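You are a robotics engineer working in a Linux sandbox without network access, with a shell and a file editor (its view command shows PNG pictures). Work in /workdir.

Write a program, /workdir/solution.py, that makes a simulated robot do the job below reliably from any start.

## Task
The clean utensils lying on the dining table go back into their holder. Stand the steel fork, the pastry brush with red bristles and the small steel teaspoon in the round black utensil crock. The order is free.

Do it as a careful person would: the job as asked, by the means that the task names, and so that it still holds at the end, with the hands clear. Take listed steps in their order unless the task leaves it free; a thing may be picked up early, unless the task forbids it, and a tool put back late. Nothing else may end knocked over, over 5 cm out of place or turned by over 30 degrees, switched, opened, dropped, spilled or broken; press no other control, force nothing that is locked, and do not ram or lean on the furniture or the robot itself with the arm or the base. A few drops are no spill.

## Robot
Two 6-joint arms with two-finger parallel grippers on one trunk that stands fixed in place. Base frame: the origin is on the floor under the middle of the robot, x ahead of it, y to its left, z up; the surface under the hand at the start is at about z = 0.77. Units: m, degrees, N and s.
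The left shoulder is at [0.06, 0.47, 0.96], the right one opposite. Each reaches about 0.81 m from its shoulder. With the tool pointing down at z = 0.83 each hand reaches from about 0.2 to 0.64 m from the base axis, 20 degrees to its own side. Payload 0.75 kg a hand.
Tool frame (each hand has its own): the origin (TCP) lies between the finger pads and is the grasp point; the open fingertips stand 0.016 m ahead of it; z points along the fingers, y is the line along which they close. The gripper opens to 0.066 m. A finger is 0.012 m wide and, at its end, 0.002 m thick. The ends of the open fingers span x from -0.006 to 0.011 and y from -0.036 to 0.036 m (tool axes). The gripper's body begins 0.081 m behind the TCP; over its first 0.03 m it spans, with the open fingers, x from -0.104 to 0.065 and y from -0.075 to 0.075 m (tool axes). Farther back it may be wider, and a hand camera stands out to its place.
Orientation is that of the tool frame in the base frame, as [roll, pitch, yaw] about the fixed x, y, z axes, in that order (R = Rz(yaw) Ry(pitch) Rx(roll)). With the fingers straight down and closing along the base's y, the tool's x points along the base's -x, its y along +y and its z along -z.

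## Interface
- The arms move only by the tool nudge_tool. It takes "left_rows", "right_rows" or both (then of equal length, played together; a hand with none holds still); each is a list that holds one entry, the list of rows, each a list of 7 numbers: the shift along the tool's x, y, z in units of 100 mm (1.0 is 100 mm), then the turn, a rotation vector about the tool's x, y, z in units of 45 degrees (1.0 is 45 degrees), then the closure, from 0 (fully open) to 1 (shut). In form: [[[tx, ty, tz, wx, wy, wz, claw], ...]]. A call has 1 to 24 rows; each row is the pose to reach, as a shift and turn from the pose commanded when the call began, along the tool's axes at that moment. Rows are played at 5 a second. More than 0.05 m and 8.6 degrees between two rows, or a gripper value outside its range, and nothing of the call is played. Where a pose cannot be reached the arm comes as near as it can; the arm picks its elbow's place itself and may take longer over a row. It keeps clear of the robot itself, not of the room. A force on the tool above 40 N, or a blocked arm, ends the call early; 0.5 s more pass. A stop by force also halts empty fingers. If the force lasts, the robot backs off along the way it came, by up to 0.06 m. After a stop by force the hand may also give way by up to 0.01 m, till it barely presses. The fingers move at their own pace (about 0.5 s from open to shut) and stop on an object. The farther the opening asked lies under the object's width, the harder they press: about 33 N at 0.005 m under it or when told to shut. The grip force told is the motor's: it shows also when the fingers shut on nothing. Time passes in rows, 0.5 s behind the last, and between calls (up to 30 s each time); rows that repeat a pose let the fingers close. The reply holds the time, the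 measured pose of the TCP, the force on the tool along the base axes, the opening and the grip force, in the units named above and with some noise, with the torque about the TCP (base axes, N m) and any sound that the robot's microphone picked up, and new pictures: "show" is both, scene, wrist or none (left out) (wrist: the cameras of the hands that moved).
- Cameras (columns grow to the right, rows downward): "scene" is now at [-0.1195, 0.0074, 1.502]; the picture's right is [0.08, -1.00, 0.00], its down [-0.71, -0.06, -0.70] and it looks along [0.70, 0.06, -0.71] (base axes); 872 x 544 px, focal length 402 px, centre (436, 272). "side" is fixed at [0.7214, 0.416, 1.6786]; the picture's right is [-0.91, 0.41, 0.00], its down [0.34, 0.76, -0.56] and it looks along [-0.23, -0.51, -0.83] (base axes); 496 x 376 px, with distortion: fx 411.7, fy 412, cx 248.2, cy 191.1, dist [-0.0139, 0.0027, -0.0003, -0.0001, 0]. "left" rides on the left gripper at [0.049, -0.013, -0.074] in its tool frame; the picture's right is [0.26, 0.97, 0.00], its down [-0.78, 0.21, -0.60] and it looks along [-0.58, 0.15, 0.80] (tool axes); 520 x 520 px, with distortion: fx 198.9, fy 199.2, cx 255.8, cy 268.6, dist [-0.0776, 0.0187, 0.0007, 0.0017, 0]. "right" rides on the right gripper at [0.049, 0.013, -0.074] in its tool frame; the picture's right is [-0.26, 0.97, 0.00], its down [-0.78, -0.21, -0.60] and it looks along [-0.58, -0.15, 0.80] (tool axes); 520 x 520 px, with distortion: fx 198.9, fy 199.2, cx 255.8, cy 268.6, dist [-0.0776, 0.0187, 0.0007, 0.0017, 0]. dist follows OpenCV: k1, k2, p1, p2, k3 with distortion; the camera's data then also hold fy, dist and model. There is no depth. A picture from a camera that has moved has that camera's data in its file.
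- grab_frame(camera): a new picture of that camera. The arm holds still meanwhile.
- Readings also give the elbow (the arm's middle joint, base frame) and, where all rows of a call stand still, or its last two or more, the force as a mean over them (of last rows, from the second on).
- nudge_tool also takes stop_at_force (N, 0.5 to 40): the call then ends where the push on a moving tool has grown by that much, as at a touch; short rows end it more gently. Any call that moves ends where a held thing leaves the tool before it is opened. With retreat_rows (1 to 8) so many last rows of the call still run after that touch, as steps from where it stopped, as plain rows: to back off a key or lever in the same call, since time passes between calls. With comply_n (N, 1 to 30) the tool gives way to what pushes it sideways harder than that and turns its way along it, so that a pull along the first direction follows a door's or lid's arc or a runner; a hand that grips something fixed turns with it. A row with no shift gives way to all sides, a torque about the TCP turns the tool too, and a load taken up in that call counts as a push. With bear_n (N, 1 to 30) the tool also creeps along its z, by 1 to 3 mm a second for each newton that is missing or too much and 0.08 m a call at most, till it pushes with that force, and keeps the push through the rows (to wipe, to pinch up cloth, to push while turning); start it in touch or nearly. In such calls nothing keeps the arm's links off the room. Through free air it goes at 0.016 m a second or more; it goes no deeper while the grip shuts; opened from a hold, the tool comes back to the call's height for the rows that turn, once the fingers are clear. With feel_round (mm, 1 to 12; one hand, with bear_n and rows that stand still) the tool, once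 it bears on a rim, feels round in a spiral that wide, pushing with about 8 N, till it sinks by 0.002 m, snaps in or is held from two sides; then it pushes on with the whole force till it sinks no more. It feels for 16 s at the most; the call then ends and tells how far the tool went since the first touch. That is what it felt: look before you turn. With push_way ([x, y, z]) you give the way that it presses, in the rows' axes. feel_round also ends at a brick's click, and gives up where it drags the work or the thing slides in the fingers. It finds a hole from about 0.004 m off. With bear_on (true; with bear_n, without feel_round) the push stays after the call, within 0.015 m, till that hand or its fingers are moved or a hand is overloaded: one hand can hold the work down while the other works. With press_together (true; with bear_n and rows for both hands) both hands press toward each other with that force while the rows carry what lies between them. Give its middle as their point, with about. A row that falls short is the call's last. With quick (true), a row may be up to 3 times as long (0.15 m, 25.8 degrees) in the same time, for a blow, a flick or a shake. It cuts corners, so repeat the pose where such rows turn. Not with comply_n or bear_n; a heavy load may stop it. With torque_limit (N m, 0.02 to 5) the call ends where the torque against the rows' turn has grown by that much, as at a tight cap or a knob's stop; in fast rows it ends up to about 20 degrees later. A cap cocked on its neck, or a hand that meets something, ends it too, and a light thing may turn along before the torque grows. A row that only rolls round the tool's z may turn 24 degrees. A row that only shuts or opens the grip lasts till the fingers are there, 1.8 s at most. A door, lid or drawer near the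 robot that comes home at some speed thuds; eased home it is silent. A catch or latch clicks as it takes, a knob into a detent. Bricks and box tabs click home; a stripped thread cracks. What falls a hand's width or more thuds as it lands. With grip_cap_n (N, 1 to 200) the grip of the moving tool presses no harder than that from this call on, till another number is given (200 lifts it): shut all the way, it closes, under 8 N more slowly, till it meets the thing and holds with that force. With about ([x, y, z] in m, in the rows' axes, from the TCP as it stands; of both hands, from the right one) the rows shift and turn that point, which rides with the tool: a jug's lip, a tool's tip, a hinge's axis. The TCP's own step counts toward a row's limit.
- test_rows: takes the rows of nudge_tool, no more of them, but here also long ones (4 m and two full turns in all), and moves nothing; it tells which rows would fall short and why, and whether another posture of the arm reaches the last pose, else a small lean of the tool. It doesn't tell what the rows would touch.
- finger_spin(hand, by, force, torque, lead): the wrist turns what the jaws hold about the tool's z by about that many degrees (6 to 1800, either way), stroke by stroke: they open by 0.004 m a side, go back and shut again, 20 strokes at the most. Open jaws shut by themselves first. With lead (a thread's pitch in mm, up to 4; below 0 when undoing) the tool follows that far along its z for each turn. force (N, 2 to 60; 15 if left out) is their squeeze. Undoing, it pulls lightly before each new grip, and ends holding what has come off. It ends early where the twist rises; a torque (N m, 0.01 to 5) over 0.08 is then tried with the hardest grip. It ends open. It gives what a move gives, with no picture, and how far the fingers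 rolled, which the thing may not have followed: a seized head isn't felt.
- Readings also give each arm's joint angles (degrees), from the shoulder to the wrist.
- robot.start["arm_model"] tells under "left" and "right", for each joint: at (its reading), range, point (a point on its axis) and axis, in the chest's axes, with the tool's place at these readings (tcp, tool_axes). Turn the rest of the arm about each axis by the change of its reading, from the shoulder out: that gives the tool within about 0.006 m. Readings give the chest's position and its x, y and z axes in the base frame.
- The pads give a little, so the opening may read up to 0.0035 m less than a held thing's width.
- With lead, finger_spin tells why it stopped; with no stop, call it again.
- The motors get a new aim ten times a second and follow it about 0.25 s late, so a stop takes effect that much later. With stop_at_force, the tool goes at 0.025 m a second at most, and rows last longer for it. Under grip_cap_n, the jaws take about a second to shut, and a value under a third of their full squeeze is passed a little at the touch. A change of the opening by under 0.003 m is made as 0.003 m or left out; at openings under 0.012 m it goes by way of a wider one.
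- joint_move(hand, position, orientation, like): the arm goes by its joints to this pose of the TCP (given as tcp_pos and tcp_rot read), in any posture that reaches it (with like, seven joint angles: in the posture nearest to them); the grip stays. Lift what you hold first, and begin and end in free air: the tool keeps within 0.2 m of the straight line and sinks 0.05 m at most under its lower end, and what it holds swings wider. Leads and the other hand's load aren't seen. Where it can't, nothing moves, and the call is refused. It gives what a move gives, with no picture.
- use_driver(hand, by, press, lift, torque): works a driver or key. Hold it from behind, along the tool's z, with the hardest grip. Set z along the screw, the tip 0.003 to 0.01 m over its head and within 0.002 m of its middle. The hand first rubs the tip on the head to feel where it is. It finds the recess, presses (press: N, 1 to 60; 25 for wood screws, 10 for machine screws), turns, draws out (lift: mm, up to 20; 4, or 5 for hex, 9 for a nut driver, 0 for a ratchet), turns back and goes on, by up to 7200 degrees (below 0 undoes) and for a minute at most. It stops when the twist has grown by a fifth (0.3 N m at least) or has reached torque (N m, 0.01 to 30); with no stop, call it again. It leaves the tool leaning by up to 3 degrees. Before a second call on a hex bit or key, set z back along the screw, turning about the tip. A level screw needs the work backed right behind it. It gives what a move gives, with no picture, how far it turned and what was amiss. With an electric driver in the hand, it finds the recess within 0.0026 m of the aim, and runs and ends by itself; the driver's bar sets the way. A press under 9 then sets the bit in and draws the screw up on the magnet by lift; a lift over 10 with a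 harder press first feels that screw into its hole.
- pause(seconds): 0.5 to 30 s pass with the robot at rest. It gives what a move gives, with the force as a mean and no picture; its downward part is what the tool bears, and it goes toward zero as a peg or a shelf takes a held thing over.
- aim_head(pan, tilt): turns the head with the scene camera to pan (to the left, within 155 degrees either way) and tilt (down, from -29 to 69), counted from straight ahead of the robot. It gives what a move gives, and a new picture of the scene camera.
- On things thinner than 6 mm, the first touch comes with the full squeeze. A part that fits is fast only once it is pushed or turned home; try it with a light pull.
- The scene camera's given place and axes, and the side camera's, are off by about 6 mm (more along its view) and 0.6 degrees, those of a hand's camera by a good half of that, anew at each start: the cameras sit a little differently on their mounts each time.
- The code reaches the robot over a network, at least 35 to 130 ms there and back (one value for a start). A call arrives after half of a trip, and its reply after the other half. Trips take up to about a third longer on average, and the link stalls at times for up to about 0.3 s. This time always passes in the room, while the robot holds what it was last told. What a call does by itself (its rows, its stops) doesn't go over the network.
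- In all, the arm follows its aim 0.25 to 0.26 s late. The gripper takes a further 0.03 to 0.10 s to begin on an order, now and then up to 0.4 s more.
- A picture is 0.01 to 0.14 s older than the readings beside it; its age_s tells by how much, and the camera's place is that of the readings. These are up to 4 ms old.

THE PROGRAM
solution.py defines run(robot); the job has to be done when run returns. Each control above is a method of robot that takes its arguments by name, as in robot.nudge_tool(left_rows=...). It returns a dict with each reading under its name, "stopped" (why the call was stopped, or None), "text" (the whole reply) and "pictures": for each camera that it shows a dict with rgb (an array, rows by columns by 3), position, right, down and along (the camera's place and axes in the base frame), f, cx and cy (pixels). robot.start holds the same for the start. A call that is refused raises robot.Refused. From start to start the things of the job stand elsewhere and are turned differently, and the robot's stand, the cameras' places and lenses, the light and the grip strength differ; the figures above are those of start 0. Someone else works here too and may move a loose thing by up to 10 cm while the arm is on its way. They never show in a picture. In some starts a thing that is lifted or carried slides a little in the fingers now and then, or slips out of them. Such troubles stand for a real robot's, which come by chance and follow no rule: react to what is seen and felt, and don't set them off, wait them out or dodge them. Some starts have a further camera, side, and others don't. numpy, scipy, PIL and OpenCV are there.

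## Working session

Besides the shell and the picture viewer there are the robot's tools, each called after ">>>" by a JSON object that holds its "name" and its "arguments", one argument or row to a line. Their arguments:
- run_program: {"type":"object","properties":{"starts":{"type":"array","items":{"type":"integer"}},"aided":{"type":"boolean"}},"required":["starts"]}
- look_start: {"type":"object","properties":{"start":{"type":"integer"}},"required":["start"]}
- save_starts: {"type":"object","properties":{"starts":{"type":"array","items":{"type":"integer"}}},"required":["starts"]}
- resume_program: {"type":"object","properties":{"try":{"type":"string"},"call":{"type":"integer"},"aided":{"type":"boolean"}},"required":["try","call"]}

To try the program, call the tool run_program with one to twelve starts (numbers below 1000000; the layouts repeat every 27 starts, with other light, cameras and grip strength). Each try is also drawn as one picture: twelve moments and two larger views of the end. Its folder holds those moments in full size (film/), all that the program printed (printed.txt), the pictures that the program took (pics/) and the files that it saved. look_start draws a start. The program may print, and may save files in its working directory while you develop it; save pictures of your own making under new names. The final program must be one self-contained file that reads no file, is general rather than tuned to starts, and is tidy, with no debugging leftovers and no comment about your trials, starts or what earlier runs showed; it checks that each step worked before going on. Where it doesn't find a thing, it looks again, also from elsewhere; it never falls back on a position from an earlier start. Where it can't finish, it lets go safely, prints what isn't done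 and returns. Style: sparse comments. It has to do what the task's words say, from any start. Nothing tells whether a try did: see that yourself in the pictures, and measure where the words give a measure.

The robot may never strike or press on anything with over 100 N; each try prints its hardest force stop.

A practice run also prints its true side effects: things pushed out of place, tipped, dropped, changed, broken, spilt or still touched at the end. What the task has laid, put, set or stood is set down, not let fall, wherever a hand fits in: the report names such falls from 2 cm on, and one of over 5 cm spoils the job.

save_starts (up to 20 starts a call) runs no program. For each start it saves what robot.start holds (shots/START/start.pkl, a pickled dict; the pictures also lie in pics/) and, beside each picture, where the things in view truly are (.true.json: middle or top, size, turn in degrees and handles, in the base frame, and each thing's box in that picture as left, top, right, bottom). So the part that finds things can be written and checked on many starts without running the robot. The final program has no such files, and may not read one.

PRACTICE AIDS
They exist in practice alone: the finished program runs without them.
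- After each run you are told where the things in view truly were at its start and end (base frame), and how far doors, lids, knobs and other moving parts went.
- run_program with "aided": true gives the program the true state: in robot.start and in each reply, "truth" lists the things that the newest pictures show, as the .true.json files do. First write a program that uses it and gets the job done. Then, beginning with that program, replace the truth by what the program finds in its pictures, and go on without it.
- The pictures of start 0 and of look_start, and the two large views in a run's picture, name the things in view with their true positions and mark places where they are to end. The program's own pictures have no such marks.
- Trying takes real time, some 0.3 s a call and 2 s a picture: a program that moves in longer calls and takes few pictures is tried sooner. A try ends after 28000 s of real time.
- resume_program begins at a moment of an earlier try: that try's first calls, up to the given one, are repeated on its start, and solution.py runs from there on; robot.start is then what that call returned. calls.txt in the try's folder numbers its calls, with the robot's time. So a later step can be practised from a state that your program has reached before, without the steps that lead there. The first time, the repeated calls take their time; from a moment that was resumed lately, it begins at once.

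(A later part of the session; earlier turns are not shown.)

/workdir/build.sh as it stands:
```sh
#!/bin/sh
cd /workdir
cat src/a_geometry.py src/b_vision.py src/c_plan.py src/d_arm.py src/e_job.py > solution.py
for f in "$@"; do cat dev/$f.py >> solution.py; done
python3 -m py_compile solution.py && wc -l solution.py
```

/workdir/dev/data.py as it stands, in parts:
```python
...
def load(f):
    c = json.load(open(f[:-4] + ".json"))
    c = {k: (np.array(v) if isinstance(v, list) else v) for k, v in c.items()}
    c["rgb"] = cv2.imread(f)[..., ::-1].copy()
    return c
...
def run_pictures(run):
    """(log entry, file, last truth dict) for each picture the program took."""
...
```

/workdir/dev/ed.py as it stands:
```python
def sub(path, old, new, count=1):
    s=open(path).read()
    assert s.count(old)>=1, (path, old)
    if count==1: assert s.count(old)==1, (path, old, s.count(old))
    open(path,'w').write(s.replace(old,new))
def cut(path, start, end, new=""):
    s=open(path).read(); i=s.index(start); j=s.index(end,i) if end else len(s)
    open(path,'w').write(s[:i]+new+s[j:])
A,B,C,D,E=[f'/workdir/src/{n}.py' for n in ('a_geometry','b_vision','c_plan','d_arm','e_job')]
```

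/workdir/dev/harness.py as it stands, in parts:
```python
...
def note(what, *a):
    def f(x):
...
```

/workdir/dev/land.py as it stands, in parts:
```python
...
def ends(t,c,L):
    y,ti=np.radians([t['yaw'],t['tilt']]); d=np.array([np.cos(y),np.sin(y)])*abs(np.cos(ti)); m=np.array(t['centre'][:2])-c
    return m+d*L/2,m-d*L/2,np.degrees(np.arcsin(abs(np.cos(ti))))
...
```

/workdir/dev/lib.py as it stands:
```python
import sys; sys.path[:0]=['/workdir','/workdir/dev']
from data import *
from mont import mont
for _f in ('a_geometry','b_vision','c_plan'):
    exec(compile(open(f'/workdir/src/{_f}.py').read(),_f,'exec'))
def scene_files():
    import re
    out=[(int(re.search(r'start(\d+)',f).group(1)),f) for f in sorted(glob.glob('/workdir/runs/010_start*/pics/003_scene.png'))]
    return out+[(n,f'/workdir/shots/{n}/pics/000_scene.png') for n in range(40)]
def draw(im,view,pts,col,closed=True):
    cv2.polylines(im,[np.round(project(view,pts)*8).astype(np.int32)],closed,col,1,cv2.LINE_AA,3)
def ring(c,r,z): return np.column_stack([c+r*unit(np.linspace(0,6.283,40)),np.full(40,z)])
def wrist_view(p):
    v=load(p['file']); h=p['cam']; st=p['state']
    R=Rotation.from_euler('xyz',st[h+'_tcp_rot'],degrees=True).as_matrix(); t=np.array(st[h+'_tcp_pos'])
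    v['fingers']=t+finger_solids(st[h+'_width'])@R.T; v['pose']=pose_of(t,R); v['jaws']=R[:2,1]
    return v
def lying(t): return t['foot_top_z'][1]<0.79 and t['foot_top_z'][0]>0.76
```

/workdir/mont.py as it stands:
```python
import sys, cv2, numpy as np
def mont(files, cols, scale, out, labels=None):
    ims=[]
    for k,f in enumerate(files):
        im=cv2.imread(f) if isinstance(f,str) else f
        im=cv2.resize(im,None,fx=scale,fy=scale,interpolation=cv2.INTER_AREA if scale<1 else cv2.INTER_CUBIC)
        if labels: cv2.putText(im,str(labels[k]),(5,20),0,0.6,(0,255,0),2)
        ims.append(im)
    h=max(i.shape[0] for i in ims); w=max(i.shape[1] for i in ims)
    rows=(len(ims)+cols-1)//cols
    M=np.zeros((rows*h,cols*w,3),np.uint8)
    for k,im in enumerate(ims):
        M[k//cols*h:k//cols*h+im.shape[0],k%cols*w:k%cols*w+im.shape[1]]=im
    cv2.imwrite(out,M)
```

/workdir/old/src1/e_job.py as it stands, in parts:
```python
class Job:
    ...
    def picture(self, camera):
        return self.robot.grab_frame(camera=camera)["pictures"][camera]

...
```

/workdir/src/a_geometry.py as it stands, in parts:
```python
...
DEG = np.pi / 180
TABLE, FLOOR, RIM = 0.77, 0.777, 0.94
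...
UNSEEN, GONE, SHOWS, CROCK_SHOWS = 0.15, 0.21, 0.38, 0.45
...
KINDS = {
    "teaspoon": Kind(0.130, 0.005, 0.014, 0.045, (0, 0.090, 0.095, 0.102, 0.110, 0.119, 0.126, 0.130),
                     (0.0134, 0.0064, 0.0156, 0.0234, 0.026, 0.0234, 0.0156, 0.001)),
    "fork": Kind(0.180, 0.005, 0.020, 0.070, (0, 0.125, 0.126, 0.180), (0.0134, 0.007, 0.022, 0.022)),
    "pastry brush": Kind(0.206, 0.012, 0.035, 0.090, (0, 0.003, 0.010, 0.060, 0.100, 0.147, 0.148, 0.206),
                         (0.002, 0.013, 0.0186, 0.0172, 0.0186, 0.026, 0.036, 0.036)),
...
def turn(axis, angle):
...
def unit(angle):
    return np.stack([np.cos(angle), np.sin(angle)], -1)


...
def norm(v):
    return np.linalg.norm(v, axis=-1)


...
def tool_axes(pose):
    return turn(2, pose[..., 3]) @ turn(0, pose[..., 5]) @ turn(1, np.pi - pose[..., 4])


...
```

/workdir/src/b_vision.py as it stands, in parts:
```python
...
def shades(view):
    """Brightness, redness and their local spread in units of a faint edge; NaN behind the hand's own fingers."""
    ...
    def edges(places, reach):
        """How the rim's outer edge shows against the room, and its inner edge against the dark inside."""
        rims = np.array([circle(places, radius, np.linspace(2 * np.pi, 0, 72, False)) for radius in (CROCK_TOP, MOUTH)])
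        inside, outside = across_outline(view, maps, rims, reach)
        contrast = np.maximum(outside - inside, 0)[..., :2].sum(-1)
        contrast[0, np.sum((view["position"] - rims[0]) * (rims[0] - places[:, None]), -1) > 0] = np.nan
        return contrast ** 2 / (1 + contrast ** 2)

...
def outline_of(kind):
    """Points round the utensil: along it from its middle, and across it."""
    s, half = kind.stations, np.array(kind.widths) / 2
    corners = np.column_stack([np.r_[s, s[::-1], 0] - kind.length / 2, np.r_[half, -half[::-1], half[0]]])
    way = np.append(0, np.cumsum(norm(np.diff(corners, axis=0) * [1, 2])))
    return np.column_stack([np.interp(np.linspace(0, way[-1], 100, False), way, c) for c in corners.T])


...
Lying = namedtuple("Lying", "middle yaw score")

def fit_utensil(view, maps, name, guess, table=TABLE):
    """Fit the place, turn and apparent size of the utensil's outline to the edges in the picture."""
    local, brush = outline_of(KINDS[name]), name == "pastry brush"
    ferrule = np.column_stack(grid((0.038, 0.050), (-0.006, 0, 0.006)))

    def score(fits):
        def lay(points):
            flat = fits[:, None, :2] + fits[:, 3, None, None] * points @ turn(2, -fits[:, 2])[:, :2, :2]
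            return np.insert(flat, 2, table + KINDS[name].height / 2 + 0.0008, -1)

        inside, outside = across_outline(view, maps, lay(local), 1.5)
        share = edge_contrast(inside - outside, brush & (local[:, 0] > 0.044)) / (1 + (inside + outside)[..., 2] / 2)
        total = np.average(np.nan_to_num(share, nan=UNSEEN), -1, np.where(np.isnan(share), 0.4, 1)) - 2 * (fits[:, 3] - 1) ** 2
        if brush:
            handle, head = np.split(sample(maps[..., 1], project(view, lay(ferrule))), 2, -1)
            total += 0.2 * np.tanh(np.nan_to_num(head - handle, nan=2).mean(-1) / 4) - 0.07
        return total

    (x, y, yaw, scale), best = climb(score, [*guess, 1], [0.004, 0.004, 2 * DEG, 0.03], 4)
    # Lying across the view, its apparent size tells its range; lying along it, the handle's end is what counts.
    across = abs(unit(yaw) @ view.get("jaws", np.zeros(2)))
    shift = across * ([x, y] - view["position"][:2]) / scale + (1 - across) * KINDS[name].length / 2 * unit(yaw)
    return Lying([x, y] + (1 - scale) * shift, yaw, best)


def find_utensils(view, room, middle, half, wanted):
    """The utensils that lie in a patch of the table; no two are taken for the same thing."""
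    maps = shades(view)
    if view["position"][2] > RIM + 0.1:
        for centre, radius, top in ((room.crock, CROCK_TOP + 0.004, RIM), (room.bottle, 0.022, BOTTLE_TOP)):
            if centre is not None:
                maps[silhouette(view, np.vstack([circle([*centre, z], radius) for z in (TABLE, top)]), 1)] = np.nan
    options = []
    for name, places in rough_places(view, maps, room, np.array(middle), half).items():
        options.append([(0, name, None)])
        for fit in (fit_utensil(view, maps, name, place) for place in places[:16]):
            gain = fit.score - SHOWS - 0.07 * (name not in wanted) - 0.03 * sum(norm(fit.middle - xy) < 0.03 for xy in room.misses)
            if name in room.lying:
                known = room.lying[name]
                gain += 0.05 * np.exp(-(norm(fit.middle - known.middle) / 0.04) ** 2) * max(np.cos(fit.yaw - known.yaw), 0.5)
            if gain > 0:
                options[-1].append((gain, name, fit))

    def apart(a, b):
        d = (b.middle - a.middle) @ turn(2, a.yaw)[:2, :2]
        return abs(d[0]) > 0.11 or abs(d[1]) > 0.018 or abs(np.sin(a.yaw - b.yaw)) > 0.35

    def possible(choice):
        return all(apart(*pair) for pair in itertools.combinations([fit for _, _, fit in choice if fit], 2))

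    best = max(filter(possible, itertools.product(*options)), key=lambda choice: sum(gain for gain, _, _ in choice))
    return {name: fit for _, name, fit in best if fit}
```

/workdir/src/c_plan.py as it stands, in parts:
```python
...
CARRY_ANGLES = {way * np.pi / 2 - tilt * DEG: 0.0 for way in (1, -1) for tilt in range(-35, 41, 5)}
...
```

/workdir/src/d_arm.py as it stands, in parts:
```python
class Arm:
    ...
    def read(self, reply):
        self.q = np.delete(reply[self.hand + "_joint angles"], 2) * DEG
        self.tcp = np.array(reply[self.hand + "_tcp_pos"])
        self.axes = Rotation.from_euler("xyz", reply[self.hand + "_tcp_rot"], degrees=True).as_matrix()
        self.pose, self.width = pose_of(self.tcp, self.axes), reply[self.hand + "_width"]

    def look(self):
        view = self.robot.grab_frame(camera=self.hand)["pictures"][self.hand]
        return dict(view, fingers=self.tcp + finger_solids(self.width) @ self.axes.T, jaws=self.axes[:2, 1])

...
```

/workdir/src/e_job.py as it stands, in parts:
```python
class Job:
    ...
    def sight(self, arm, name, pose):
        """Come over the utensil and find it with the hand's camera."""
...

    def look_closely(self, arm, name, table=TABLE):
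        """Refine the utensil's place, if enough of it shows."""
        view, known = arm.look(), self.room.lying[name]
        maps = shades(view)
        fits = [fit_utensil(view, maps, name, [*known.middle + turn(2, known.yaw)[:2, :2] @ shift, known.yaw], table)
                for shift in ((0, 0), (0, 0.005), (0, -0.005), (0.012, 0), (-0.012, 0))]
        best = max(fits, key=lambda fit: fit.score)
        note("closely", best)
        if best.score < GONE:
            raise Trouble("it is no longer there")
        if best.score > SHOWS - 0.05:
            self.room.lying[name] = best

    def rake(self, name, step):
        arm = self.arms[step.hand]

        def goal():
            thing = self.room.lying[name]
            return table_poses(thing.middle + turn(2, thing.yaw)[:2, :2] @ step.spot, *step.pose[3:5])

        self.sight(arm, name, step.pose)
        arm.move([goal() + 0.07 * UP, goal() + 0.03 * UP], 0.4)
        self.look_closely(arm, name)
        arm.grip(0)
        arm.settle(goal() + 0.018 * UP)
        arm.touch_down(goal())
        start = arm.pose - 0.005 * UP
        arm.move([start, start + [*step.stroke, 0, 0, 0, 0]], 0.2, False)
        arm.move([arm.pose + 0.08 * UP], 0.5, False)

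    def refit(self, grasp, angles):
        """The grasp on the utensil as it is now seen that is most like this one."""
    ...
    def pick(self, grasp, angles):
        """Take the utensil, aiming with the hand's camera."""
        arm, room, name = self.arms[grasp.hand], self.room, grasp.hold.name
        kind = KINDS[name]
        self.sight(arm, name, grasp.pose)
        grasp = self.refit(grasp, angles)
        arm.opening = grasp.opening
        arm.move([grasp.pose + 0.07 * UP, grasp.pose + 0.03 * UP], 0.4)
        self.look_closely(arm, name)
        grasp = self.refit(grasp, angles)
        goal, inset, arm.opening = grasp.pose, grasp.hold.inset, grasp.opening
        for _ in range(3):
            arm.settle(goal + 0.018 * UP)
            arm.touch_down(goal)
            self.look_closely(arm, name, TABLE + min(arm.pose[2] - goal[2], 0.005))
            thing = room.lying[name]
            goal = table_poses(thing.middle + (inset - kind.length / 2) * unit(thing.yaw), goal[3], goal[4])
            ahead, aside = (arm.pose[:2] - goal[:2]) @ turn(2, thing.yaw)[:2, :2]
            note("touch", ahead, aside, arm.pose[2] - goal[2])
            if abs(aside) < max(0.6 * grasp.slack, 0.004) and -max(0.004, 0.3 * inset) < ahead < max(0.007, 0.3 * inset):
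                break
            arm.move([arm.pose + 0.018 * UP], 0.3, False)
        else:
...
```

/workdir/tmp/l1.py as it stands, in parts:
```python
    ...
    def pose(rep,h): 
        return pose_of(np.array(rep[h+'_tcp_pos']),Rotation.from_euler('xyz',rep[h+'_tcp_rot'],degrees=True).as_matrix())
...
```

View /workdir/tmp/m.png

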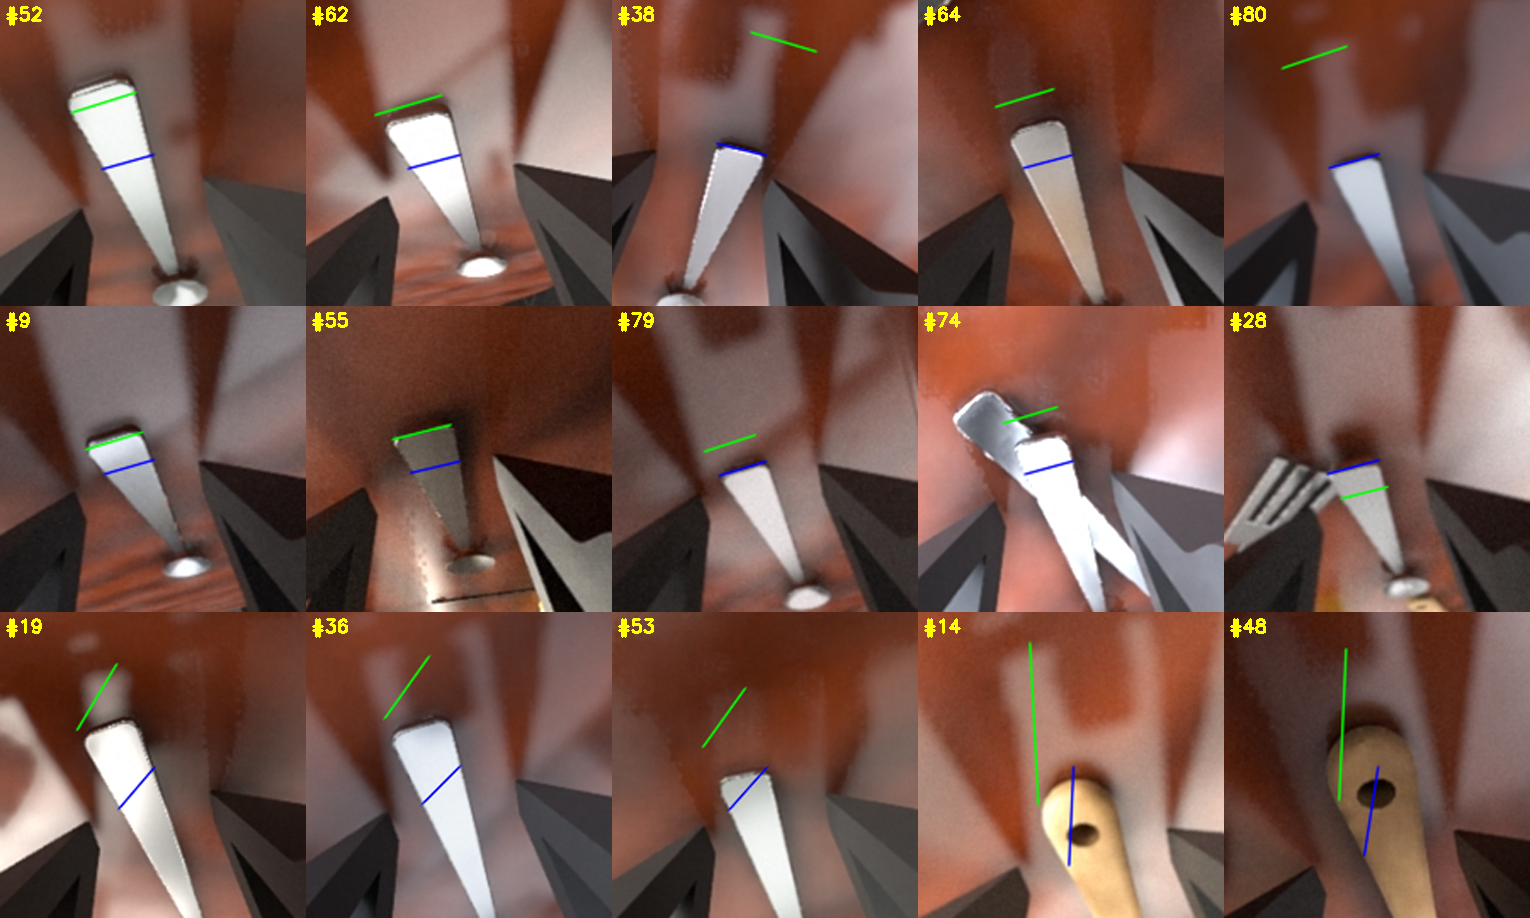

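```bash
cd /workdir && python3 - <<'F'
exec(open('/workdir/dev/ed.py').read())
sub(B,'''def fit_utensil(view, maps, name, guess, table=TABLE):
    """Fit the place, turn and apparent size of the utensil's outline to the edges in the picture."""
    local, brush = outline_of(KINDS[name]), name == "pastry brush"
''','''def fit_utensil(view, maps, name, guess, table=TABLE, part=np.inf):
    """Fit the place, turn and apparent size of the utensil's outline, or of this much of its handle, to the edges."""
    local, brush = outline_of(KINDS[name]), name == "pastry brush"
    weights = local[:, 0] + KINDS[name].length / 2 < part
''')
sub(B,"np.where(np.isnan(share), 0.4, 1))","weights * np.where(np.isnan(share), 0.4, 1))")
sub(B,"        if brush:\n","        if brush and weights.all():\n")
F
cat > tmp/end2.py <<'F'
exec(open('/workdir/dev/lib.py').read())
cases=pickle.load(open('tmp/ends.pkl','rb'))
PART=0.04
def handle_end(view, maps, name, thing, table):
    fits=[fit_utensil(view,maps,name,[*thing.middle+s*unit(thing.yaw),thing.yaw],table,PART) for s in np.arange(-0.025,0.011,0.005)]
    b=max(fits,key=lambda f:f.score); L=KINDS[name].length/2
    return (b.middle-L*unit(b.yaw)-thing.middle+L*unit(thing.yaw))@unit(thing.yaw), b.score, b
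if __name__=='__main__':
  rows=[]
  for i,c in enumerate(cases):
    p,g=c['p'],c['g']; n=g['hold']['name']; v=wrist_view(p); f=p['data']['closely'][0]; f=Lying(np.array(f['middle']),f['yaw'],f['score'])
    dz=min(p['data']['touch'][2],0.005)
    e,q,sh=handle_end(v,shades(v),n,f,TABLE+dz)
    def ins(f): return (v['pose'][:2]-f.middle)@unit(f.yaw)+KINDS[n].length/2
    f0=c['prev']['data']['closely'][0]; f0=Lying(np.array(f0['middle']),f0['yaw'],0)
    rows.append((n[:2],g['hold']['angle']/DEG,ins(f0)*1e3,ins(f)*1e3,(ins(f)-e)*1e3,q,c['true']*1e3 if c['true'] else np.nan,i))
  for r in sorted(rows,key=lambda r:(r[0],r[1]>0,r[6]!=r[6])): 
    if abs(r[3]-r[4])>3 or r[5]<0.4: print('%s b%4.0f  above %4.0f fit %4.0f new %4.0f q%.2f true %4.0f  #%d'%r)
  R=np.array([r[3:7] for r in rows if r[6]==r[6] and r[6]<80 and r[0]=='te']); print('te err old',np.mean(R[:,0]-R[:,3]).round(1),np.std(R[:,0]-R[:,3]).round(1),'new',np.mean(R[:,1]-R[:,3]).round(1),np.std(R[:,1]-R[:,3]).round(1))
F
python3 tmp/end2.py
```

```text
fo b -70  above   24 fit   27 new   32 q0.56 true   28  #16
fo b -65  above   32 fit   25 new   32 q0.60 true   24  #43
fo b -65  above   24 fit   16 new   23 q0.63 true  nan  #42
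fo b  70  above   23 fit   22 new   36 q0.56 true   26  #19
fo b  70  above   30 fit   17 new   32 q0.56 true   29  #36
fo b  70  above   22 fit   14 new   23 q0.55 true  nan  #35
pa b -60  above   39 fit   40 new   49 q0.67 true   43  #8
pa b -70  above   38 fit   39 new   46 q0.61 true   40  #11
pa b -65  above   37 fit   30 new   37 q0.65 true   32  #17
pa b -65  above   39 fit   39 new   52 q0.70 true   45  #20
pa b -60  above   43 fit   41 new   51 q0.65 true   45  #23
pa b -65  above   38 fit   35 new   41 q0.57 true   33  #26
pa b -75  above   36 fit   29 new   36 q0.65 true   25  #33
pa b  75  above   36 fit   39 new   50 q0.62 true   48  #2
pa b  65  above   22 fit   41 new   41 q0.38 true   34  #14
pa b  70  above   37 fit   40 new   56 q0.51 true   51  #37
pa b  70  above   38 fit   41 new   57 q0.58 true   54  #40
pa b  65  above   38 fit   37 new   49 q0.45 true   40  #45
pa b  60  above   39 fit   41 new   52 q0.41 true   35  #48
pa b  75  above   36 fit   35 new   45 q0.53 true   38  #51
pa b  65  above   37 fit   35 new   50 q0.48 true   47  #54
pa b  60  above   38 fit   37 new   50 q0.53 true   37  #58
pa b  75  above   38 fit   35 new   48 q0.55 true  nan  #7
pa b  60  above   39 fit   40 new   51 q0.38 true  nan  #22
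pa b  55  above   39 fit   39 new   52 q0.46 true  nan  #44
te b  60  above   20 fit   18 new   18 q0.30 true    9  #0
te b  55  above   20 fit   19 new   33 q0.57 true   26  #9
te b  60  above   19 fit   22 new   45 q0.54 true   45  #52
te b  55  above   18 fit   15 new   31 q0.52 true   23  #55
te b  55  above   38 fit   20 new   38 q0.50 true   37  #62
te b  70  above   27 fit   19 new   30 q0.58 true   19  #64
te b  60  above   17 fit   18 new   18 q0.33 true  nan  #27
te b  55  above   19 fit    1 new   19 q0.49 true  nan  #61
te b  70  above   18 fit    7 new   21 q0.59 true  nan  #63
te b  75  above   16 fit   10 new   18 q0.62 true  nan  #70
te b  75  above   16 fit    9 new   18 q0.43 true  nan  #73
te b  75  above   23 fit   17 new   25 q0.43 true  nan  #74
te err old 1.7 8.3 new 4.8 4.8
```

```bash
cd /workdir && python3 - <<'F'
exec(open('/workdir/dev/ed.py').read())
sub(B,'''def find_utensils(view, room, middle, half, wanted):''','''def refine(view, name, known, table, by_end):
    """Fit a utensil anew in a close view; by_end places it lengthwise by the end of its handle alone."""
    maps = shades(view)

    def best(thing, shifts, part):
        guesses = thing.middle + np.array(shifts) @ turn(2, -thing.yaw)[:2, :2]
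        return max((fit_utensil(view, maps, name, [*xy, thing.yaw], table, part) for xy in guesses), key=lambda fit: fit.score)

    whole = best(known, [(0, 0), (0, 0.005), (0, -0.005), (0.012, 0), (-0.012, 0)], np.inf)
    if by_end and (end := best(whole, [(s, 0) for s in np.arange(-0.025, 0.011, 0.005)], 0.04)).score > SHOWS:
        along = unit(whole.yaw)
        return whole._replace(middle=whole.middle + along * ((end.middle - whole.middle) @ along))
    return whole


def find_utensils(view, room, middle, half, wanted):''')
cut(E,"    def look_closely(","        note(\"closely\"",'''    def look_closely(self, arm, name, by_end=False, table=TABLE):
        """Refine the utensil's place, if enough of it shows."""
        best = refine(arm.look(), name, self.room.lying[name], table, by_end)
''')
sub(E,"""        kind = KINDS[name]
        self.sight(arm, name, grasp.pose)""","""        kind, by_end = KINDS[name], angles is not CARRY_ANGLES
        self.sight(arm, name, grasp.pose)""")
sub(E,"""        self.look_closely(arm, name)
        grasp = self.refit(grasp, angles)""","""        self.look_closely(arm, name, by_end)
        grasp = self.refit(grasp, angles)""")
sub(E,"self.look_closely(arm, name, TABLE + min(","self.look_closely(arm, name, by_end, TABLE + min(")
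F
cat dev/ed.py; sed -n '/def look_closely/,/def rake/p' src/e_job.py; python3 dev/land.py fo 'runs/024*' 'runs/016*' | cut -c1-110;  python3 dev/land.py pa 'runs/024*' 'runs/016*' | cut -c1-110
```

```text
def sub(path, old, new, count=1):
    s=open(path).read()
    assert s.count(old)>=1, (path, old)
    if count==1: assert s.count(old)==1, (path, old, s.count(old))
    open(path,'w').write(s.replace(old,new))
def cut(path, start, end, new=""):
    s=open(path).read(); i=s.index(start); j=s.index(end,i) if end else len(s)
    open(path,'w').write(s[:i]+new+s[j:])
A,B,C,D,E=[f'/workdir/src/{n}.py' for n in ('a_geometry','b_vision','c_plan','d_arm','e_job')]
    def look_closely(self, arm, name, by_end=False, table=TABLE):
        """Refine the utensil's place, if enough of it shows."""
        best = refine(arm.look(), name, self.room.lying[name], table, by_end)
        note("closely", best)
        if best.score < GONE:
            raise Trouble("it is no longer there")
        if best.score > SHOWS - 0.05:
            self.room.lying[name] = best

    def rake(self, name, step):
016_start201 b -75 fall 29 lean 18 foot [10 10] upper r66 -> lean 13 dfoot [15  9] upper [65 15] end 13 ance>s
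016_start204 b -75 fall 28 lean 15 foot [17  0] upper r64 -> lean 12 dfoot [10  4] upper [65  7] end 12 ance>s
016_start206 b -70 fall 15 lean 15 foot [13  3] upper r60 -> lean 17 dfoot [0 0] upper [66  4] end 14 ance>sta
016_start207 b -70 fall 41 lean 19 foot [ 12 -28] upper r76 -> lean  8 dfoot [17 -7] upper [ 54 -32] end 11 an
016_start207 b -65 fall  8 lean  4 foot [  9 -51] upper r56 -> lean 11 dfoot [-7 12] upper [ 32 -56] end 11 an
016_start208 b  69 fall 38 lean 10 foot [21  4] upper r52 -> lean 12 dfoot [9 0] upper [66 11] end 12 ance>sta
016_start216 b -64 fall 25 lean 22 foot [-17 -44] upper r67 -> lean 20 dfoot [5 0] upper [ 49 -47] end 20 ance
024_start218 b  80 fall 40 lean  8 foot [ 16 -22] upper r46 -> lean 19 dfoot [9 7] upper [63 29] end 19 ance>s
024_start221 b  70 fall 22 lean 15 foot [ 12 -31] upper r66 -> lean 12 dfoot [ 4 -2] upper [ 54 -36] end 12 an
024_start224 b -65 fall 36 lean 17 foot [ 2 33] upper r64 -> lean 20 dfoot [18 -1] upper [68 -6] end 20 ance>s
024_start226 b -65 fall 14 lean  2 foot [-36  28] upper r41 -> lean  2 dfoot [-2 -3] upper [-32  24] end  0 an
024_start227 b -65 fall 23 lean 10 foot [ 15 -21] upper r51 -> lean 15 dfoot [4 7] upper [66 -8] end 15 ance>s
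024_start228 b -85 fall 40 lean 10 foot [ 7 23] upper r45 -> lean 11 dfoot [6 7] upper [41 51] end 11 ance>sta
024_start233 b  75 fall 11 lean 16 foot [ 6 14] upper r57 -> lean 17 dfoot [6 2] upper [64 13] end 17 ance>sta
024_start240 b  65 fall 30 lean 14 foot [ 0 19] upper r48 -> lean 15 dfoot [8 7] upper [54 37] end 15 ance>sta
016_start197 b  75 fall 28 lean 15 foot [  4 -31] upper r65 -> lean 15 dfoot [ 3 -2] upper [ 60 -34] end 15 an
016_start201 b -60 fall 13 lean 15 foot [ 18 -22] upper r74 -> lean 14 dfoot [0 1] upper [ 67 -21] end 14 ance
016_start204 b -70 fall 18 lean 15 foot [ 11 -28] upper r70 -> lean 14 dfoot [ 2 -2] upper [ 63 -26] end 14 an
016_start206 b  65 fall  4 lean 20 foot [-15  -7] upper r56 -> lean 25 dfoot [ 0 -1] upper [ 72 -16] end 25 an
016_start207 b -65 fall  7 lean 15 foot [26 -8] upper r80 -> lean 28 dfoot [ 6 -1] upper [-62  13] end 28 ance
016_start208 b -65 fall 24 lean 19 foot [14  9] upper r82 -> lean 12 dfoot [11  0] upper [68  5] end 12 ance>s
016_start213 b -59 fall 28 lean 23 foot [ -1 -20] upper r82 -> lean 18 dfoot [ 7 -4] upper [ 69 -17] end 18 an
016_start216 b -65 fall 16 lean 15 foot [ 9 36] upper r72 -> lean 15 dfoot [-1 -2] upper [62 36] end 15 ance>s
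024_start218 b -75 fall 22 lean 16 foot [-26  13] upper r34 -> lean 27 dfoot [-1  0] upper [67 25] end 27 ance
024_start221 b  70 fall 27 lean 10 foot [ 3 22] upper r45 -> lean 16 dfoot [ 3 -1] upper [62 30] end 16 ance>s
024_start226 b  65 fall 26 lean 21 foot [-13 -22] upper r64 -> lean 21 dfoot [ 4 -1] upper [ 64 -26] end 21 an
024_start227 b  60 fall 14 lean  8 foot [ 16 -11] upper r46 -> lean  9 dfoot [0 0] upper [ 48 -17] end 15 ance
024_start228 b  75 fall 23 lean  9 foot [-3 13] upper r32 -> lean 21 dfoot [0 1] upper [69 28] end 21 ance>sta
024_start233 b  65 fall 21 lean 10 foot [23 13] upper r61 -> lean 12 dfoot [-1 -1] upper [65  5] end 14 ance>s
024_start240 b  60 fall 18 lean  9 foot [ 14 -24] upper r52 -> lean 15 dfoot [1 1] upper [ 67 -13] end 15 ance
```

```bash
cd /workdir && cat > tmp/h1.py <<'F'
exec(open('/workdir/dev/lib.py').read())
import os
out=[]
for r in sorted(sum((glob.glob(a) for a in sys.argv[2:]),[])):
    if not os.path.exists(r+'/log.pkl'): continue
    P=run_pictures(r); L=pickle.load(open(r+'/log.pkl','rb')); crock=None
    for p in P:
        if 'utensil crock' in p['truth']: crock=np.array(p['truth']['utensil crock']['centre'][:2])
        if 'debug_look' not in p['where']: continue
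        rel,hold=[e['data']['release'] for e in L[:p['n']] if 'release' in e.get('data',{})][-1]
        n=hold['name']
        if n[:2]!=sys.argv[1] or n not in p['truth']: continue
        t=p['truth'][n]; v=wrist_view(p); pose=v['pose']; K=KINDS[n]
        w=rel['upper']-rel['foot'] if 'upper' in rel else rel['head']-rel['foot']; w/=norm(w); B_=np.array([w,[-w[1],w[0]]])
        y,ti=np.radians([t['yaw'],t['tilt']]); d=unit(y)*abs(np.cos(ti))   # towards head (foot), level part
        lean=-B_@d; foot=B_@(np.array(t['centre'][:2])+d*K.length/2-crock); up=B_@(np.array(t['centre'][:2])-d*K.length/2-crock)
        sl=abs(pose[4]+hold['angle'])
        print(r[5:],p['cam'][0],'b%4.0f t%4.0f'%(hold['angle']/DEG,pose[4]/DEG),'slant %2.0f true %3.0f %3.0f'%(sl/DEG,*np.arcsin(lean)/DEG),'| off %2.0f true %3.0f %3.0f'%(rel['foot']@w*1e3,*foot*1e3),'| upper %2.0f true %3.0f %3.0f'%(rel['foot']@w*1e3+K.length*np.sin(sl)*1e3,*up*1e3), os.path.basename(p['file']))
        out.append(dict(p=p,hold=hold,rel=rel,lean=lean,foot=foot,slant=sl,run=r,up=up,w=w))
pickle.dump(out,open('tmp/held_%s.pkl'%sys.argv[1],'wb'))
F
python3 tmp/h1.py te 'runs/016*' 'runs/024*' 'runs/029*'
```

```text
016_start197 r b  60 t -76 slant 16 true  19   3 | off 20 true  -6   2 | upper 56 true  36   7 062_right.png
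016_start201 r b  65 t -48 slant 16 true  16  -0 | off 12 true  16  -2 | upper 49 true  52  -2 112_right.png
016_start204 r b  54 t -38 slant 16 true  14   1 | off 20 true  32  -1 | upper 56 true  64   1 081_right.png
016_start207 r b -59 t  43 slant 16 true  15   2 | off 20 true  29  -4 | upper 56 true  62   0 073_right.png
016_start208 r b -55 t  39 slant 16 true  16   5 | off 20 true  23  -1 | upper 56 true  60  10 170_right.png
016_start213 r b  64 t -80 slant 16 true  19  -2 | off 20 true  -7  -2 | upper 55 true  35  -7 078_right.png
016_start216 r b  54 t -70 slant 16 true  17  -2 | off 20 true  17   0 | upper 56 true  55  -5 070_right.png
024_start218 r b  60 t -76 slant 16 true  11  -2 | off 20 true  20  -2 | upper 55 true  44  -8 151_right.png
024_start221 r b  54 t -38 slant 16 true  15  -1 | off 20 true  20  -4 | upper 56 true  53  -7 066_right.png
024_start224 l b  70 t -87 slant 16 true  16   3 | off 20 true  24  -0 | upper 56 true  59   6 033_left.png
024_start226 r b  55 t -39 slant 16 true  12  -3 | off 20 true  34  -3 | upper 56 true  61  -9 083_right.png
024_start227 r b  54 t -38 slant 16 true  16   1 | off 20 true  18  -2 | upper 56 true  53   1 111_right.png
024_start228 r b  59 t -48 slant 12 true  10   1 | off 12 true  17  -1 | upper 39 true  39   0 061_right.png
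024_start233 r b  60 t -44 slant 16 true  16  -1 | off 12 true  23  -1 | upper 48 true  58  -4 084_right.png
024_start240 r b  54 t -70 slant 16 true  22  -0 | off 20 true  18  -4 | upper 56 true  66  -4 065_right.png
029_start243 r b  55 t -71 slant 16 true  18   2 | off  8 true   2  -6 | upper 43 true  42  -2 117_right.png
029_start245 r b  55 t -70 slant 16 true  17   0 | off  8 true  12  -2 | upper 44 true  50  -2 071_right.png
029_start249 r b  70 t -54 slant 16 true  14  -3 | off  8 true  27   9 | upper 45 true  58   2 083_right.png
029_start251 r b  55 t -71 slant 16 true  14   4 | off  8 true  -3  -1 | upper 43 true  28   7 144_right.png
029_start252 r b  75 t -63 slant 12 true  12  -3 | off  8 true  16   0 | upper 35 true  42  -6 071_right.png
029_start255 r b  70 t -54 slant 16 true  22  -1 | off  8 true  -1   5 | upper 44 true  48   3 111_right.png
029_start259 r b  75 t -63 slant 12 true  10   1 | off  8 true  10   4 | upper 35 true  32   7 191_right.png
029_start260 r b  70 t -54 slant 16 true  12  -0 | off  8 true  19  -2 | upper 44 true  46  -2 094_right.png
029_start261 r b -60 t  44 slant 16 true  14  -0 | off 20 true  25   3 | upper 55 true  56   3 098_right.png
029_start264 r b  65 t -53 slant 12 true   3  -1 | off 14 true  36  -0 | upper 41 true  42  -3 072_right.png
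029_start266 r b  70 t -58 slant 12 true  14   4 | off  8 true   3  -2 | upper 35 true  33   6 059_right.png
029_start267 r b  75 t -63 slant 12 true  11   1 | off  8 true  10   3 | upper 35 true  35   5 066_right.png
```

```bash
cd /workdir && cat > tmp/h2.py <<'F'
exec(open('/workdir/dev/lib.py').read())
H=pickle.load(open('tmp/held_%s.pkl'%sys.argv[1],'rb')); ims=[]
for h in H:
    if h['run'][-3:] not in sys.argv[2:]: continue
    P=run_pictures(h['run']); p=[q for q in P if q['n']<h['p']['n'] and 'rim' in q.get('data',{})][-2]
    v=wrist_view(p); im=cv2.imread(p['file']); K=KINDS[h['hold']['name']]; o=outline_of(K)
    R=tool_axes(v['pose'])
    for db,col in ((0,(0,255,0)),):
        b=h['hold']['angle']+db*DEG; s=o[:,0]+K.length/2-h['hold']['inset']
        pts=v['pose'][:3]+(s[:,None]*[-np.sin(b),0,np.cos(b)]+o[:,1:]*[0,1,0])@R.T
        draw(im,v,pts,col)
    t=cv2.resize(im[170:430,130:390],None,fx=1.5,fy=1.5,interpolation=cv2.INTER_CUBIC); cv2.putText(t,'%s %.0f'%(h['run'][-3:],(np.arcsin(h['lean'][0])-h['slant'])/DEG),(5,20),0,0.6,(0,255,255),2); ims.append(t)
while len(ims)%4: ims.append(ims[0]*0)
cv2.imwrite('tmp/m.png',np.vstack([np.hstack(ims[i:i+4]) for i in range(0,len(ims),4)]))
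F
python3 tmp/h2.py te 264 255 260 267 218 261 226 243
```

```text
(no output)
```

View /workdir/tmp/m.png

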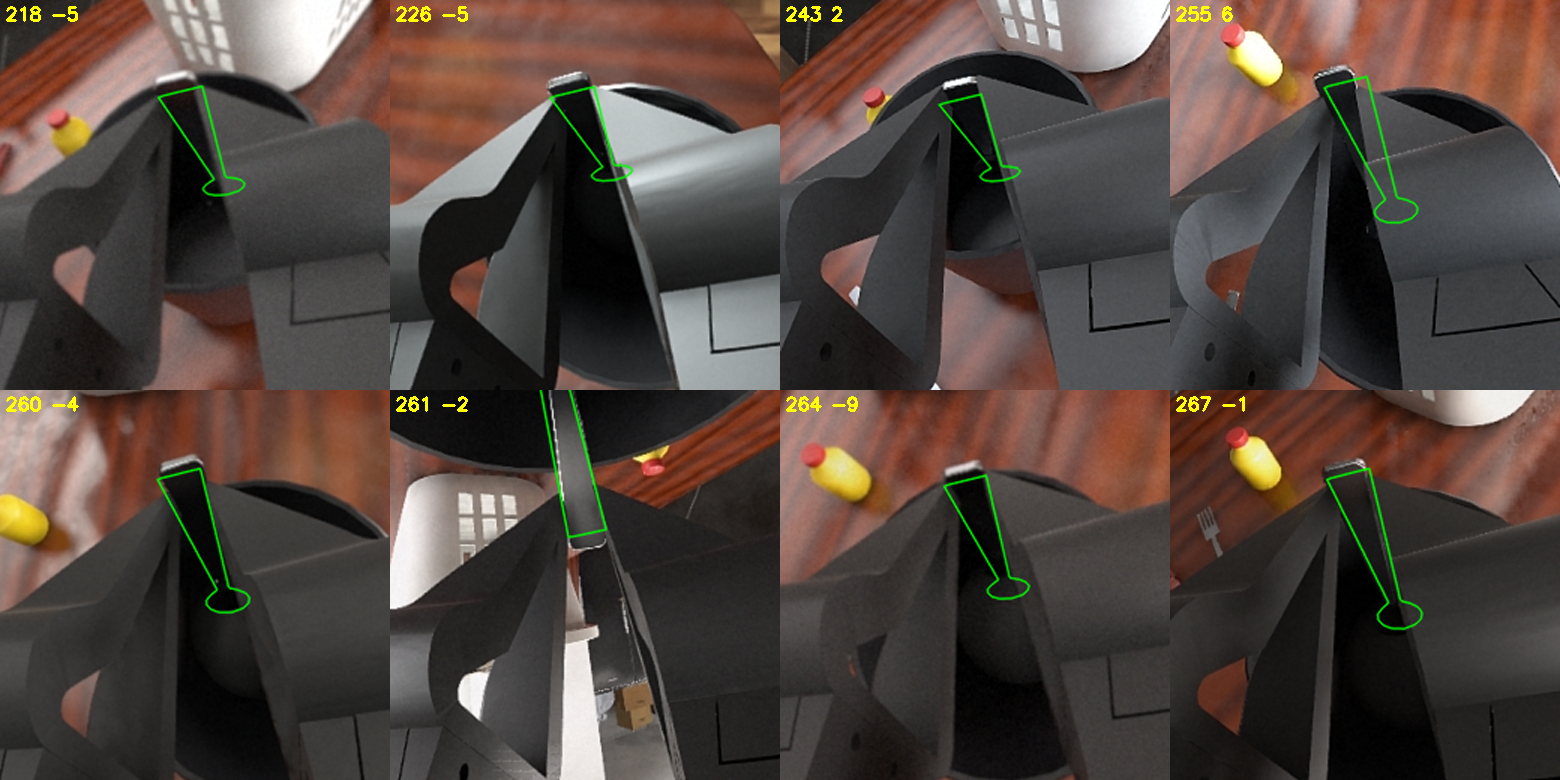

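```bash
cd /workdir && ./build.sh harness
```

```text
1266 solution.py
```

>>> {"name": "run_program", "arguments": {
  "starts": [271,273,274,275,277,280,283,284,285,289,295,296],
  "aided": true
}}

```text
start 271: the program ran to its end; ended at 355 s after 170 calls; force stops 0; side effects: none; picture: runs/030_start271/film.png
truly, at the start (base frame, m): teaspoon middle [0.563, 0.194, 0.772], turned 0.0 degrees; utensil crock middle [0.695, -0.258, 0.855], turned 123.0 degrees; pastry brush middle [0.618, 0.058, 0.776], turned -180.0 degrees; fork middle [0.458, -0.103, 0.772], turned 177.0 degrees
truly, at the end (base frame, m): teaspoon middle [0.735, -0.264, 0.839], turned -119.0 degrees; utensil crock middle [0.695, -0.258, 0.855], turned 123.0 degrees; pastry brush middle [0.724, -0.288, 0.874], turned 153.0 degrees; fork middle [0.709, -0.223, 0.86], turned -142.0 degrees
The teaspoon, the fork and the pastry brush stand in the crock.

start 273: the program ran to its end; ended at 344 s after 159 calls; force stops 0; side effects: none; picture: runs/030_start273/film.png
truly, at the start (base frame, m): teaspoon middle [0.576, 0.291, 0.772], turned -2.0 degrees; utensil crock middle [0.647, -0.264, 0.855], turned 171.0 degrees; pastry brush middle [0.488, 0.145, 0.776], turned -37.0 degrees; fork middle [0.617, -0.044, 0.772], turned -154.0 degrees
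truly, at the end (base frame, m): teaspoon middle [0.661, -0.222, 0.837], turned -74.0 degrees; utensil crock middle [0.647, -0.264, 0.855], turned 171.0 degrees; pastry brush middle [0.647, -0.225, 0.873], turned -115.0 degrees; fork middle [0.682, -0.304, 0.863], turned 149.0 degrees
The teaspoon, the fork and the pastry brush stand in the crock.

start 274: the program ran to its end; ended at 296 s after 138 calls; force stops 0; side effects: none; picture: runs/030_start274/film.png
truly, at the start (base frame, m): teaspoon middle [0.434, 0.233, 0.772], turned 73.0 degrees; utensil crock middle [0.609, -0.21, 0.855], turned -169.0 degrees; pastry brush middle [0.406, 0.087, 0.776], turned 167.0 degrees; fork middle [0.379, -0.147, 0.772], turned -148.0 degrees
truly, at the end (base frame, m): teaspoon middle [0.642, -0.174, 0.838], turned -132.0 degrees; utensil crock middle [0.609, -0.21, 0.855], turned -169.0 degrees; pastry brush middle [0.601, -0.173, 0.872], turned -110.0 degrees; fork middle [0.609, -0.254, 0.861], turned 76.0 degrees
The teaspoon, the fork and the pastry brush stand in the crock.

start 275: the program ran to its end; ended at 446 s after 212 calls; force stops 0; side effects: none; picture: runs/030_start275/film.png
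truly, at the start (base frame, m): teaspoon middle [0.657, 0.367, 0.772], turned -102.0 degrees; utensil crock middle [0.595, -0.196, 0.855], turned 104.0 degrees; pastry brush middle [0.434, 0.228, 0.776], turned 75.0 degrees; fork middle [0.639, 0.117, 0.772], turned -152.0 degrees
truly, at the end (base frame, m): teaspoon middle [0.585, -0.153, 0.837], turned -51.0 degrees; utensil crock middle [0.595, -0.196, 0.855], turned 104.0 degrees; pastry brush middle [0.628, -0.219, 0.873], turned 155.0 degrees; fork middle [0.618, -0.236, 0.863], turned 149.0 degrees
fork: the fingers missed it
fork: the fingers missed it
fork: the fingers missed it
The teaspoon, the fork and the pastry brush stand in the crock.

start 277: the program ran to its end; ended at 417 s after 198 calls; force stops 0; side effects: none; picture: runs/030_start277/film.png
truly, at the start (base frame, m): teaspoon middle [0.501, 0.113, 0.772], turned 125.0 degrees; utensil crock middle [0.617, -0.31, 0.855], turned -102.0 degrees; pastry brush middle [0.551, 0.009, 0.776], turned 176.0 degrees; fork middle [0.47, -0.109, 0.772], turned -25.0 degrees
truly, at the end (base frame, m): teaspoon middle [0.666, -0.331, 0.838], turned -154.0 degrees; utensil crock middle [0.617, -0.312, 0.855], turned -104.0 degrees; pastry brush middle [0.588, -0.348, 0.875], turned 93.0 degrees; fork middle [0.628, -0.258, 0.864], turned -110.0 degrees
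teaspoon: it is no longer there
teaspoon: stopped in row 9 (right hand): the held thing left the tool
pastry brush: stopped in row 8 (left hand): the held thing left the tool
pastry brush: stopped in row 8 (right hand): the held thing left the tool
The teaspoon, the fork and the pastry brush stand in the crock.

start 280: the program ran to its end; ended at 297 s after 141 calls; force stops 0; side effects: none; picture: runs/030_start280/film.png
truly, at the start (base frame, m): teaspoon middle [0.479, 0.272, 0.772], turned 56.0 degrees; utensil crock middle [0.529, -0.232, 0.855], turned -12.0 degrees; pastry brush middle [0.558, 0.084, 0.776], turned 64.0 degrees; fork middle [0.437, -0.064, 0.772], turned 10.0 degrees
truly, at the end (base frame, m): teaspoon middle [0.51, -0.194, 0.839], turned -58.0 degrees; utensil crock middle [0.529, -0.232, 0.855], turned -12.0 degrees; pastry brush middle [0.499, -0.27, 0.876], turned 91.0 degrees; fork middle [0.557, -0.264, 0.861], turned 129.0 degrees
pastry brush: the fingers do not come down beside it
The teaspoon, the fork and the pastry brush stand in the crock.

start 283: the program ran to its end; ended at 404 s after 187 calls; force stops 5, the hardest at 40 N; side effects: none; picture: runs/030_start283/film.png
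truly, at the start (base frame, m): teaspoon middle [0.545, 0.216, 0.772], turned 21.0 degrees; utensil crock middle [0.594, -0.265, 0.855], turned 123.0 degrees; pastry brush middle [0.648, 0.107, 0.776], turned -161.0 degrees; fork middle [0.608, -0.063, 0.772], turned -153.0 degrees
truly, at the end (base frame, m): teaspoon middle [0.632, -0.284, 0.837], turned 148.0 degrees; utensil crock middle [0.594, -0.265, 0.855], turned 123.0 degrees; pastry brush middle [0.61, -0.304, 0.875], turned 128.0 degrees; fork middle [0.553, -0.231, 0.864], turned -50.0 degrees
teaspoon: it is no longer there
The teaspoon, the fork and the pastry brush stand in the crock.

start 284: the program ran to its end; ended at 245 s after 122 calls; force stops 0; side effects: none; picture: runs/030_start284/film.png
truly, at the start (base frame, m): teaspoon middle [0.528, 0.146, 0.772], turned -173.0 degrees; utensil crock middle [0.587, -0.323, 0.855], turned 159.0 degrees; pastry brush middle [0.433, -0.031, 0.776], turned -32.0 degrees; fork middle [0.594, -0.153, 0.772], turned 16.0 degrees
truly, at the end (base frame, m): teaspoon middle [0.594, -0.366, 0.837], turned 91.0 degrees; utensil crock middle [0.587, -0.323, 0.855], turned 159.0 degrees; pastry brush middle [0.559, -0.293, 0.874], turned -77.0 degrees; fork middle [0.585, -0.264, 0.864], turned -87.0 degrees
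The teaspoon, the fork and the pastry brush stand in the crock.

start 285: the program ran to its end; ended at 318 s after 153 calls; force stops 0; side effects: none; picture: runs/030_start285/film.png
truly, at the start (base frame, m): teaspoon middle [0.539, 0.095, 0.772], turned 86.0 degrees; utensil crock middle [0.516, -0.356, 0.855], turned 89.0 degrees; pastry brush middle [0.609, -0.041, 0.776], turned 177.0 degrees; fork middle [0.43, -0.151, 0.772], turned -89.0 degrees
truly, at the end (base frame, m): teaspoon middle [0.496, -0.396, 0.837], turned 66.0 degrees; utensil crock middle [0.516, -0.356, 0.855], turned 89.0 degrees; pastry brush middle [0.544, -0.322, 0.875], turned -104.0 degrees; fork middle [0.514, -0.309, 0.862], turned -116.0 degrees
pastry brush: stopped in row 8 (right hand): the held thing left the tool
The teaspoon, the fork and the pastry brush stand in the crock.

start 289: the program ran to its end; ended at 290 s after 134 calls; force stops 0; side effects: none; picture: runs/030_start289/film.png
truly, at the start (base frame, m): teaspoon middle [0.67, 0.317, 0.772], turned -2.0 degrees; utensil crock middle [0.57, -0.283, 0.855], turned 141.0 degrees; pastry brush middle [0.569, 0.127, 0.776], turned 168.0 degrees; fork middle [0.459, -0.025, 0.772], turned 121.0 degrees
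truly, at the end (base frame, m): teaspoon middle [0.58, -0.336, 0.838], turned 41.0 degrees; utensil crock middle [0.57, -0.283, 0.855], turned 141.0 degrees; pastry brush middle [0.521, -0.287, 0.875], turned -26.0 degrees; fork middle [0.557, -0.246, 0.861], turned -79.0 degrees
The teaspoon, the fork and the pastry brush stand in the crock.

start 295: the program ran to its end; ended at 224 s after 107 calls; force stops 0; side effects: none; picture: runs/030_start295/film.png
truly, at the start (base frame, m): teaspoon middle [0.563, 0.171, 0.772], turned 76.0 degrees; utensil crock middle [0.557, -0.378, 0.855], turned -56.0 degrees; pastry brush middle [0.544, -0.068, 0.776], turned -27.0 degrees; fork middle [0.484, -0.177, 0.772], turned 10.0 degrees
truly, at the end (base frame, m): teaspoon middle [0.547, -0.426, 0.837], turned 103.0 degrees; utensil crock middle [0.557, -0.379, 0.855], turned -55.0 degrees; pastry brush middle [0.595, -0.36, 0.874], turned -126.0 degrees; fork middle [0.557, -0.34, 0.861], turned -67.0 degrees
The teaspoon, the fork and the pastry brush stand in the crock.

start 296: the program ran to its end; ended at 305 s after 144 calls; force stops 0; side effects: none; picture: runs/030_start296/film.png
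truly, at the start (base frame, m): teaspoon middle [0.444, 0.283, 0.772], turned -12.0 degrees; utensil crock middle [0.549, -0.212, 0.855], turned 123.0 degrees; pastry brush middle [0.444, 0.126, 0.776], turned -179.0 degrees; fork middle [0.367, -0.051, 0.772], turned 71.0 degrees
truly, at the end (base frame, m): teaspoon middle [0.581, -0.256, 0.837], turned 125.0 degrees; utensil crock middle [0.554, -0.221, 0.855], turned 126.0 degrees; pastry brush middle [0.554, -0.187, 0.872], turned -92.0 degrees; fork middle [0.523, -0.189, 0.861], turned -78.0 degrees
teaspoon: it is no longer there
The teaspoon, the fork and the pastry brush stand in the crock.
```

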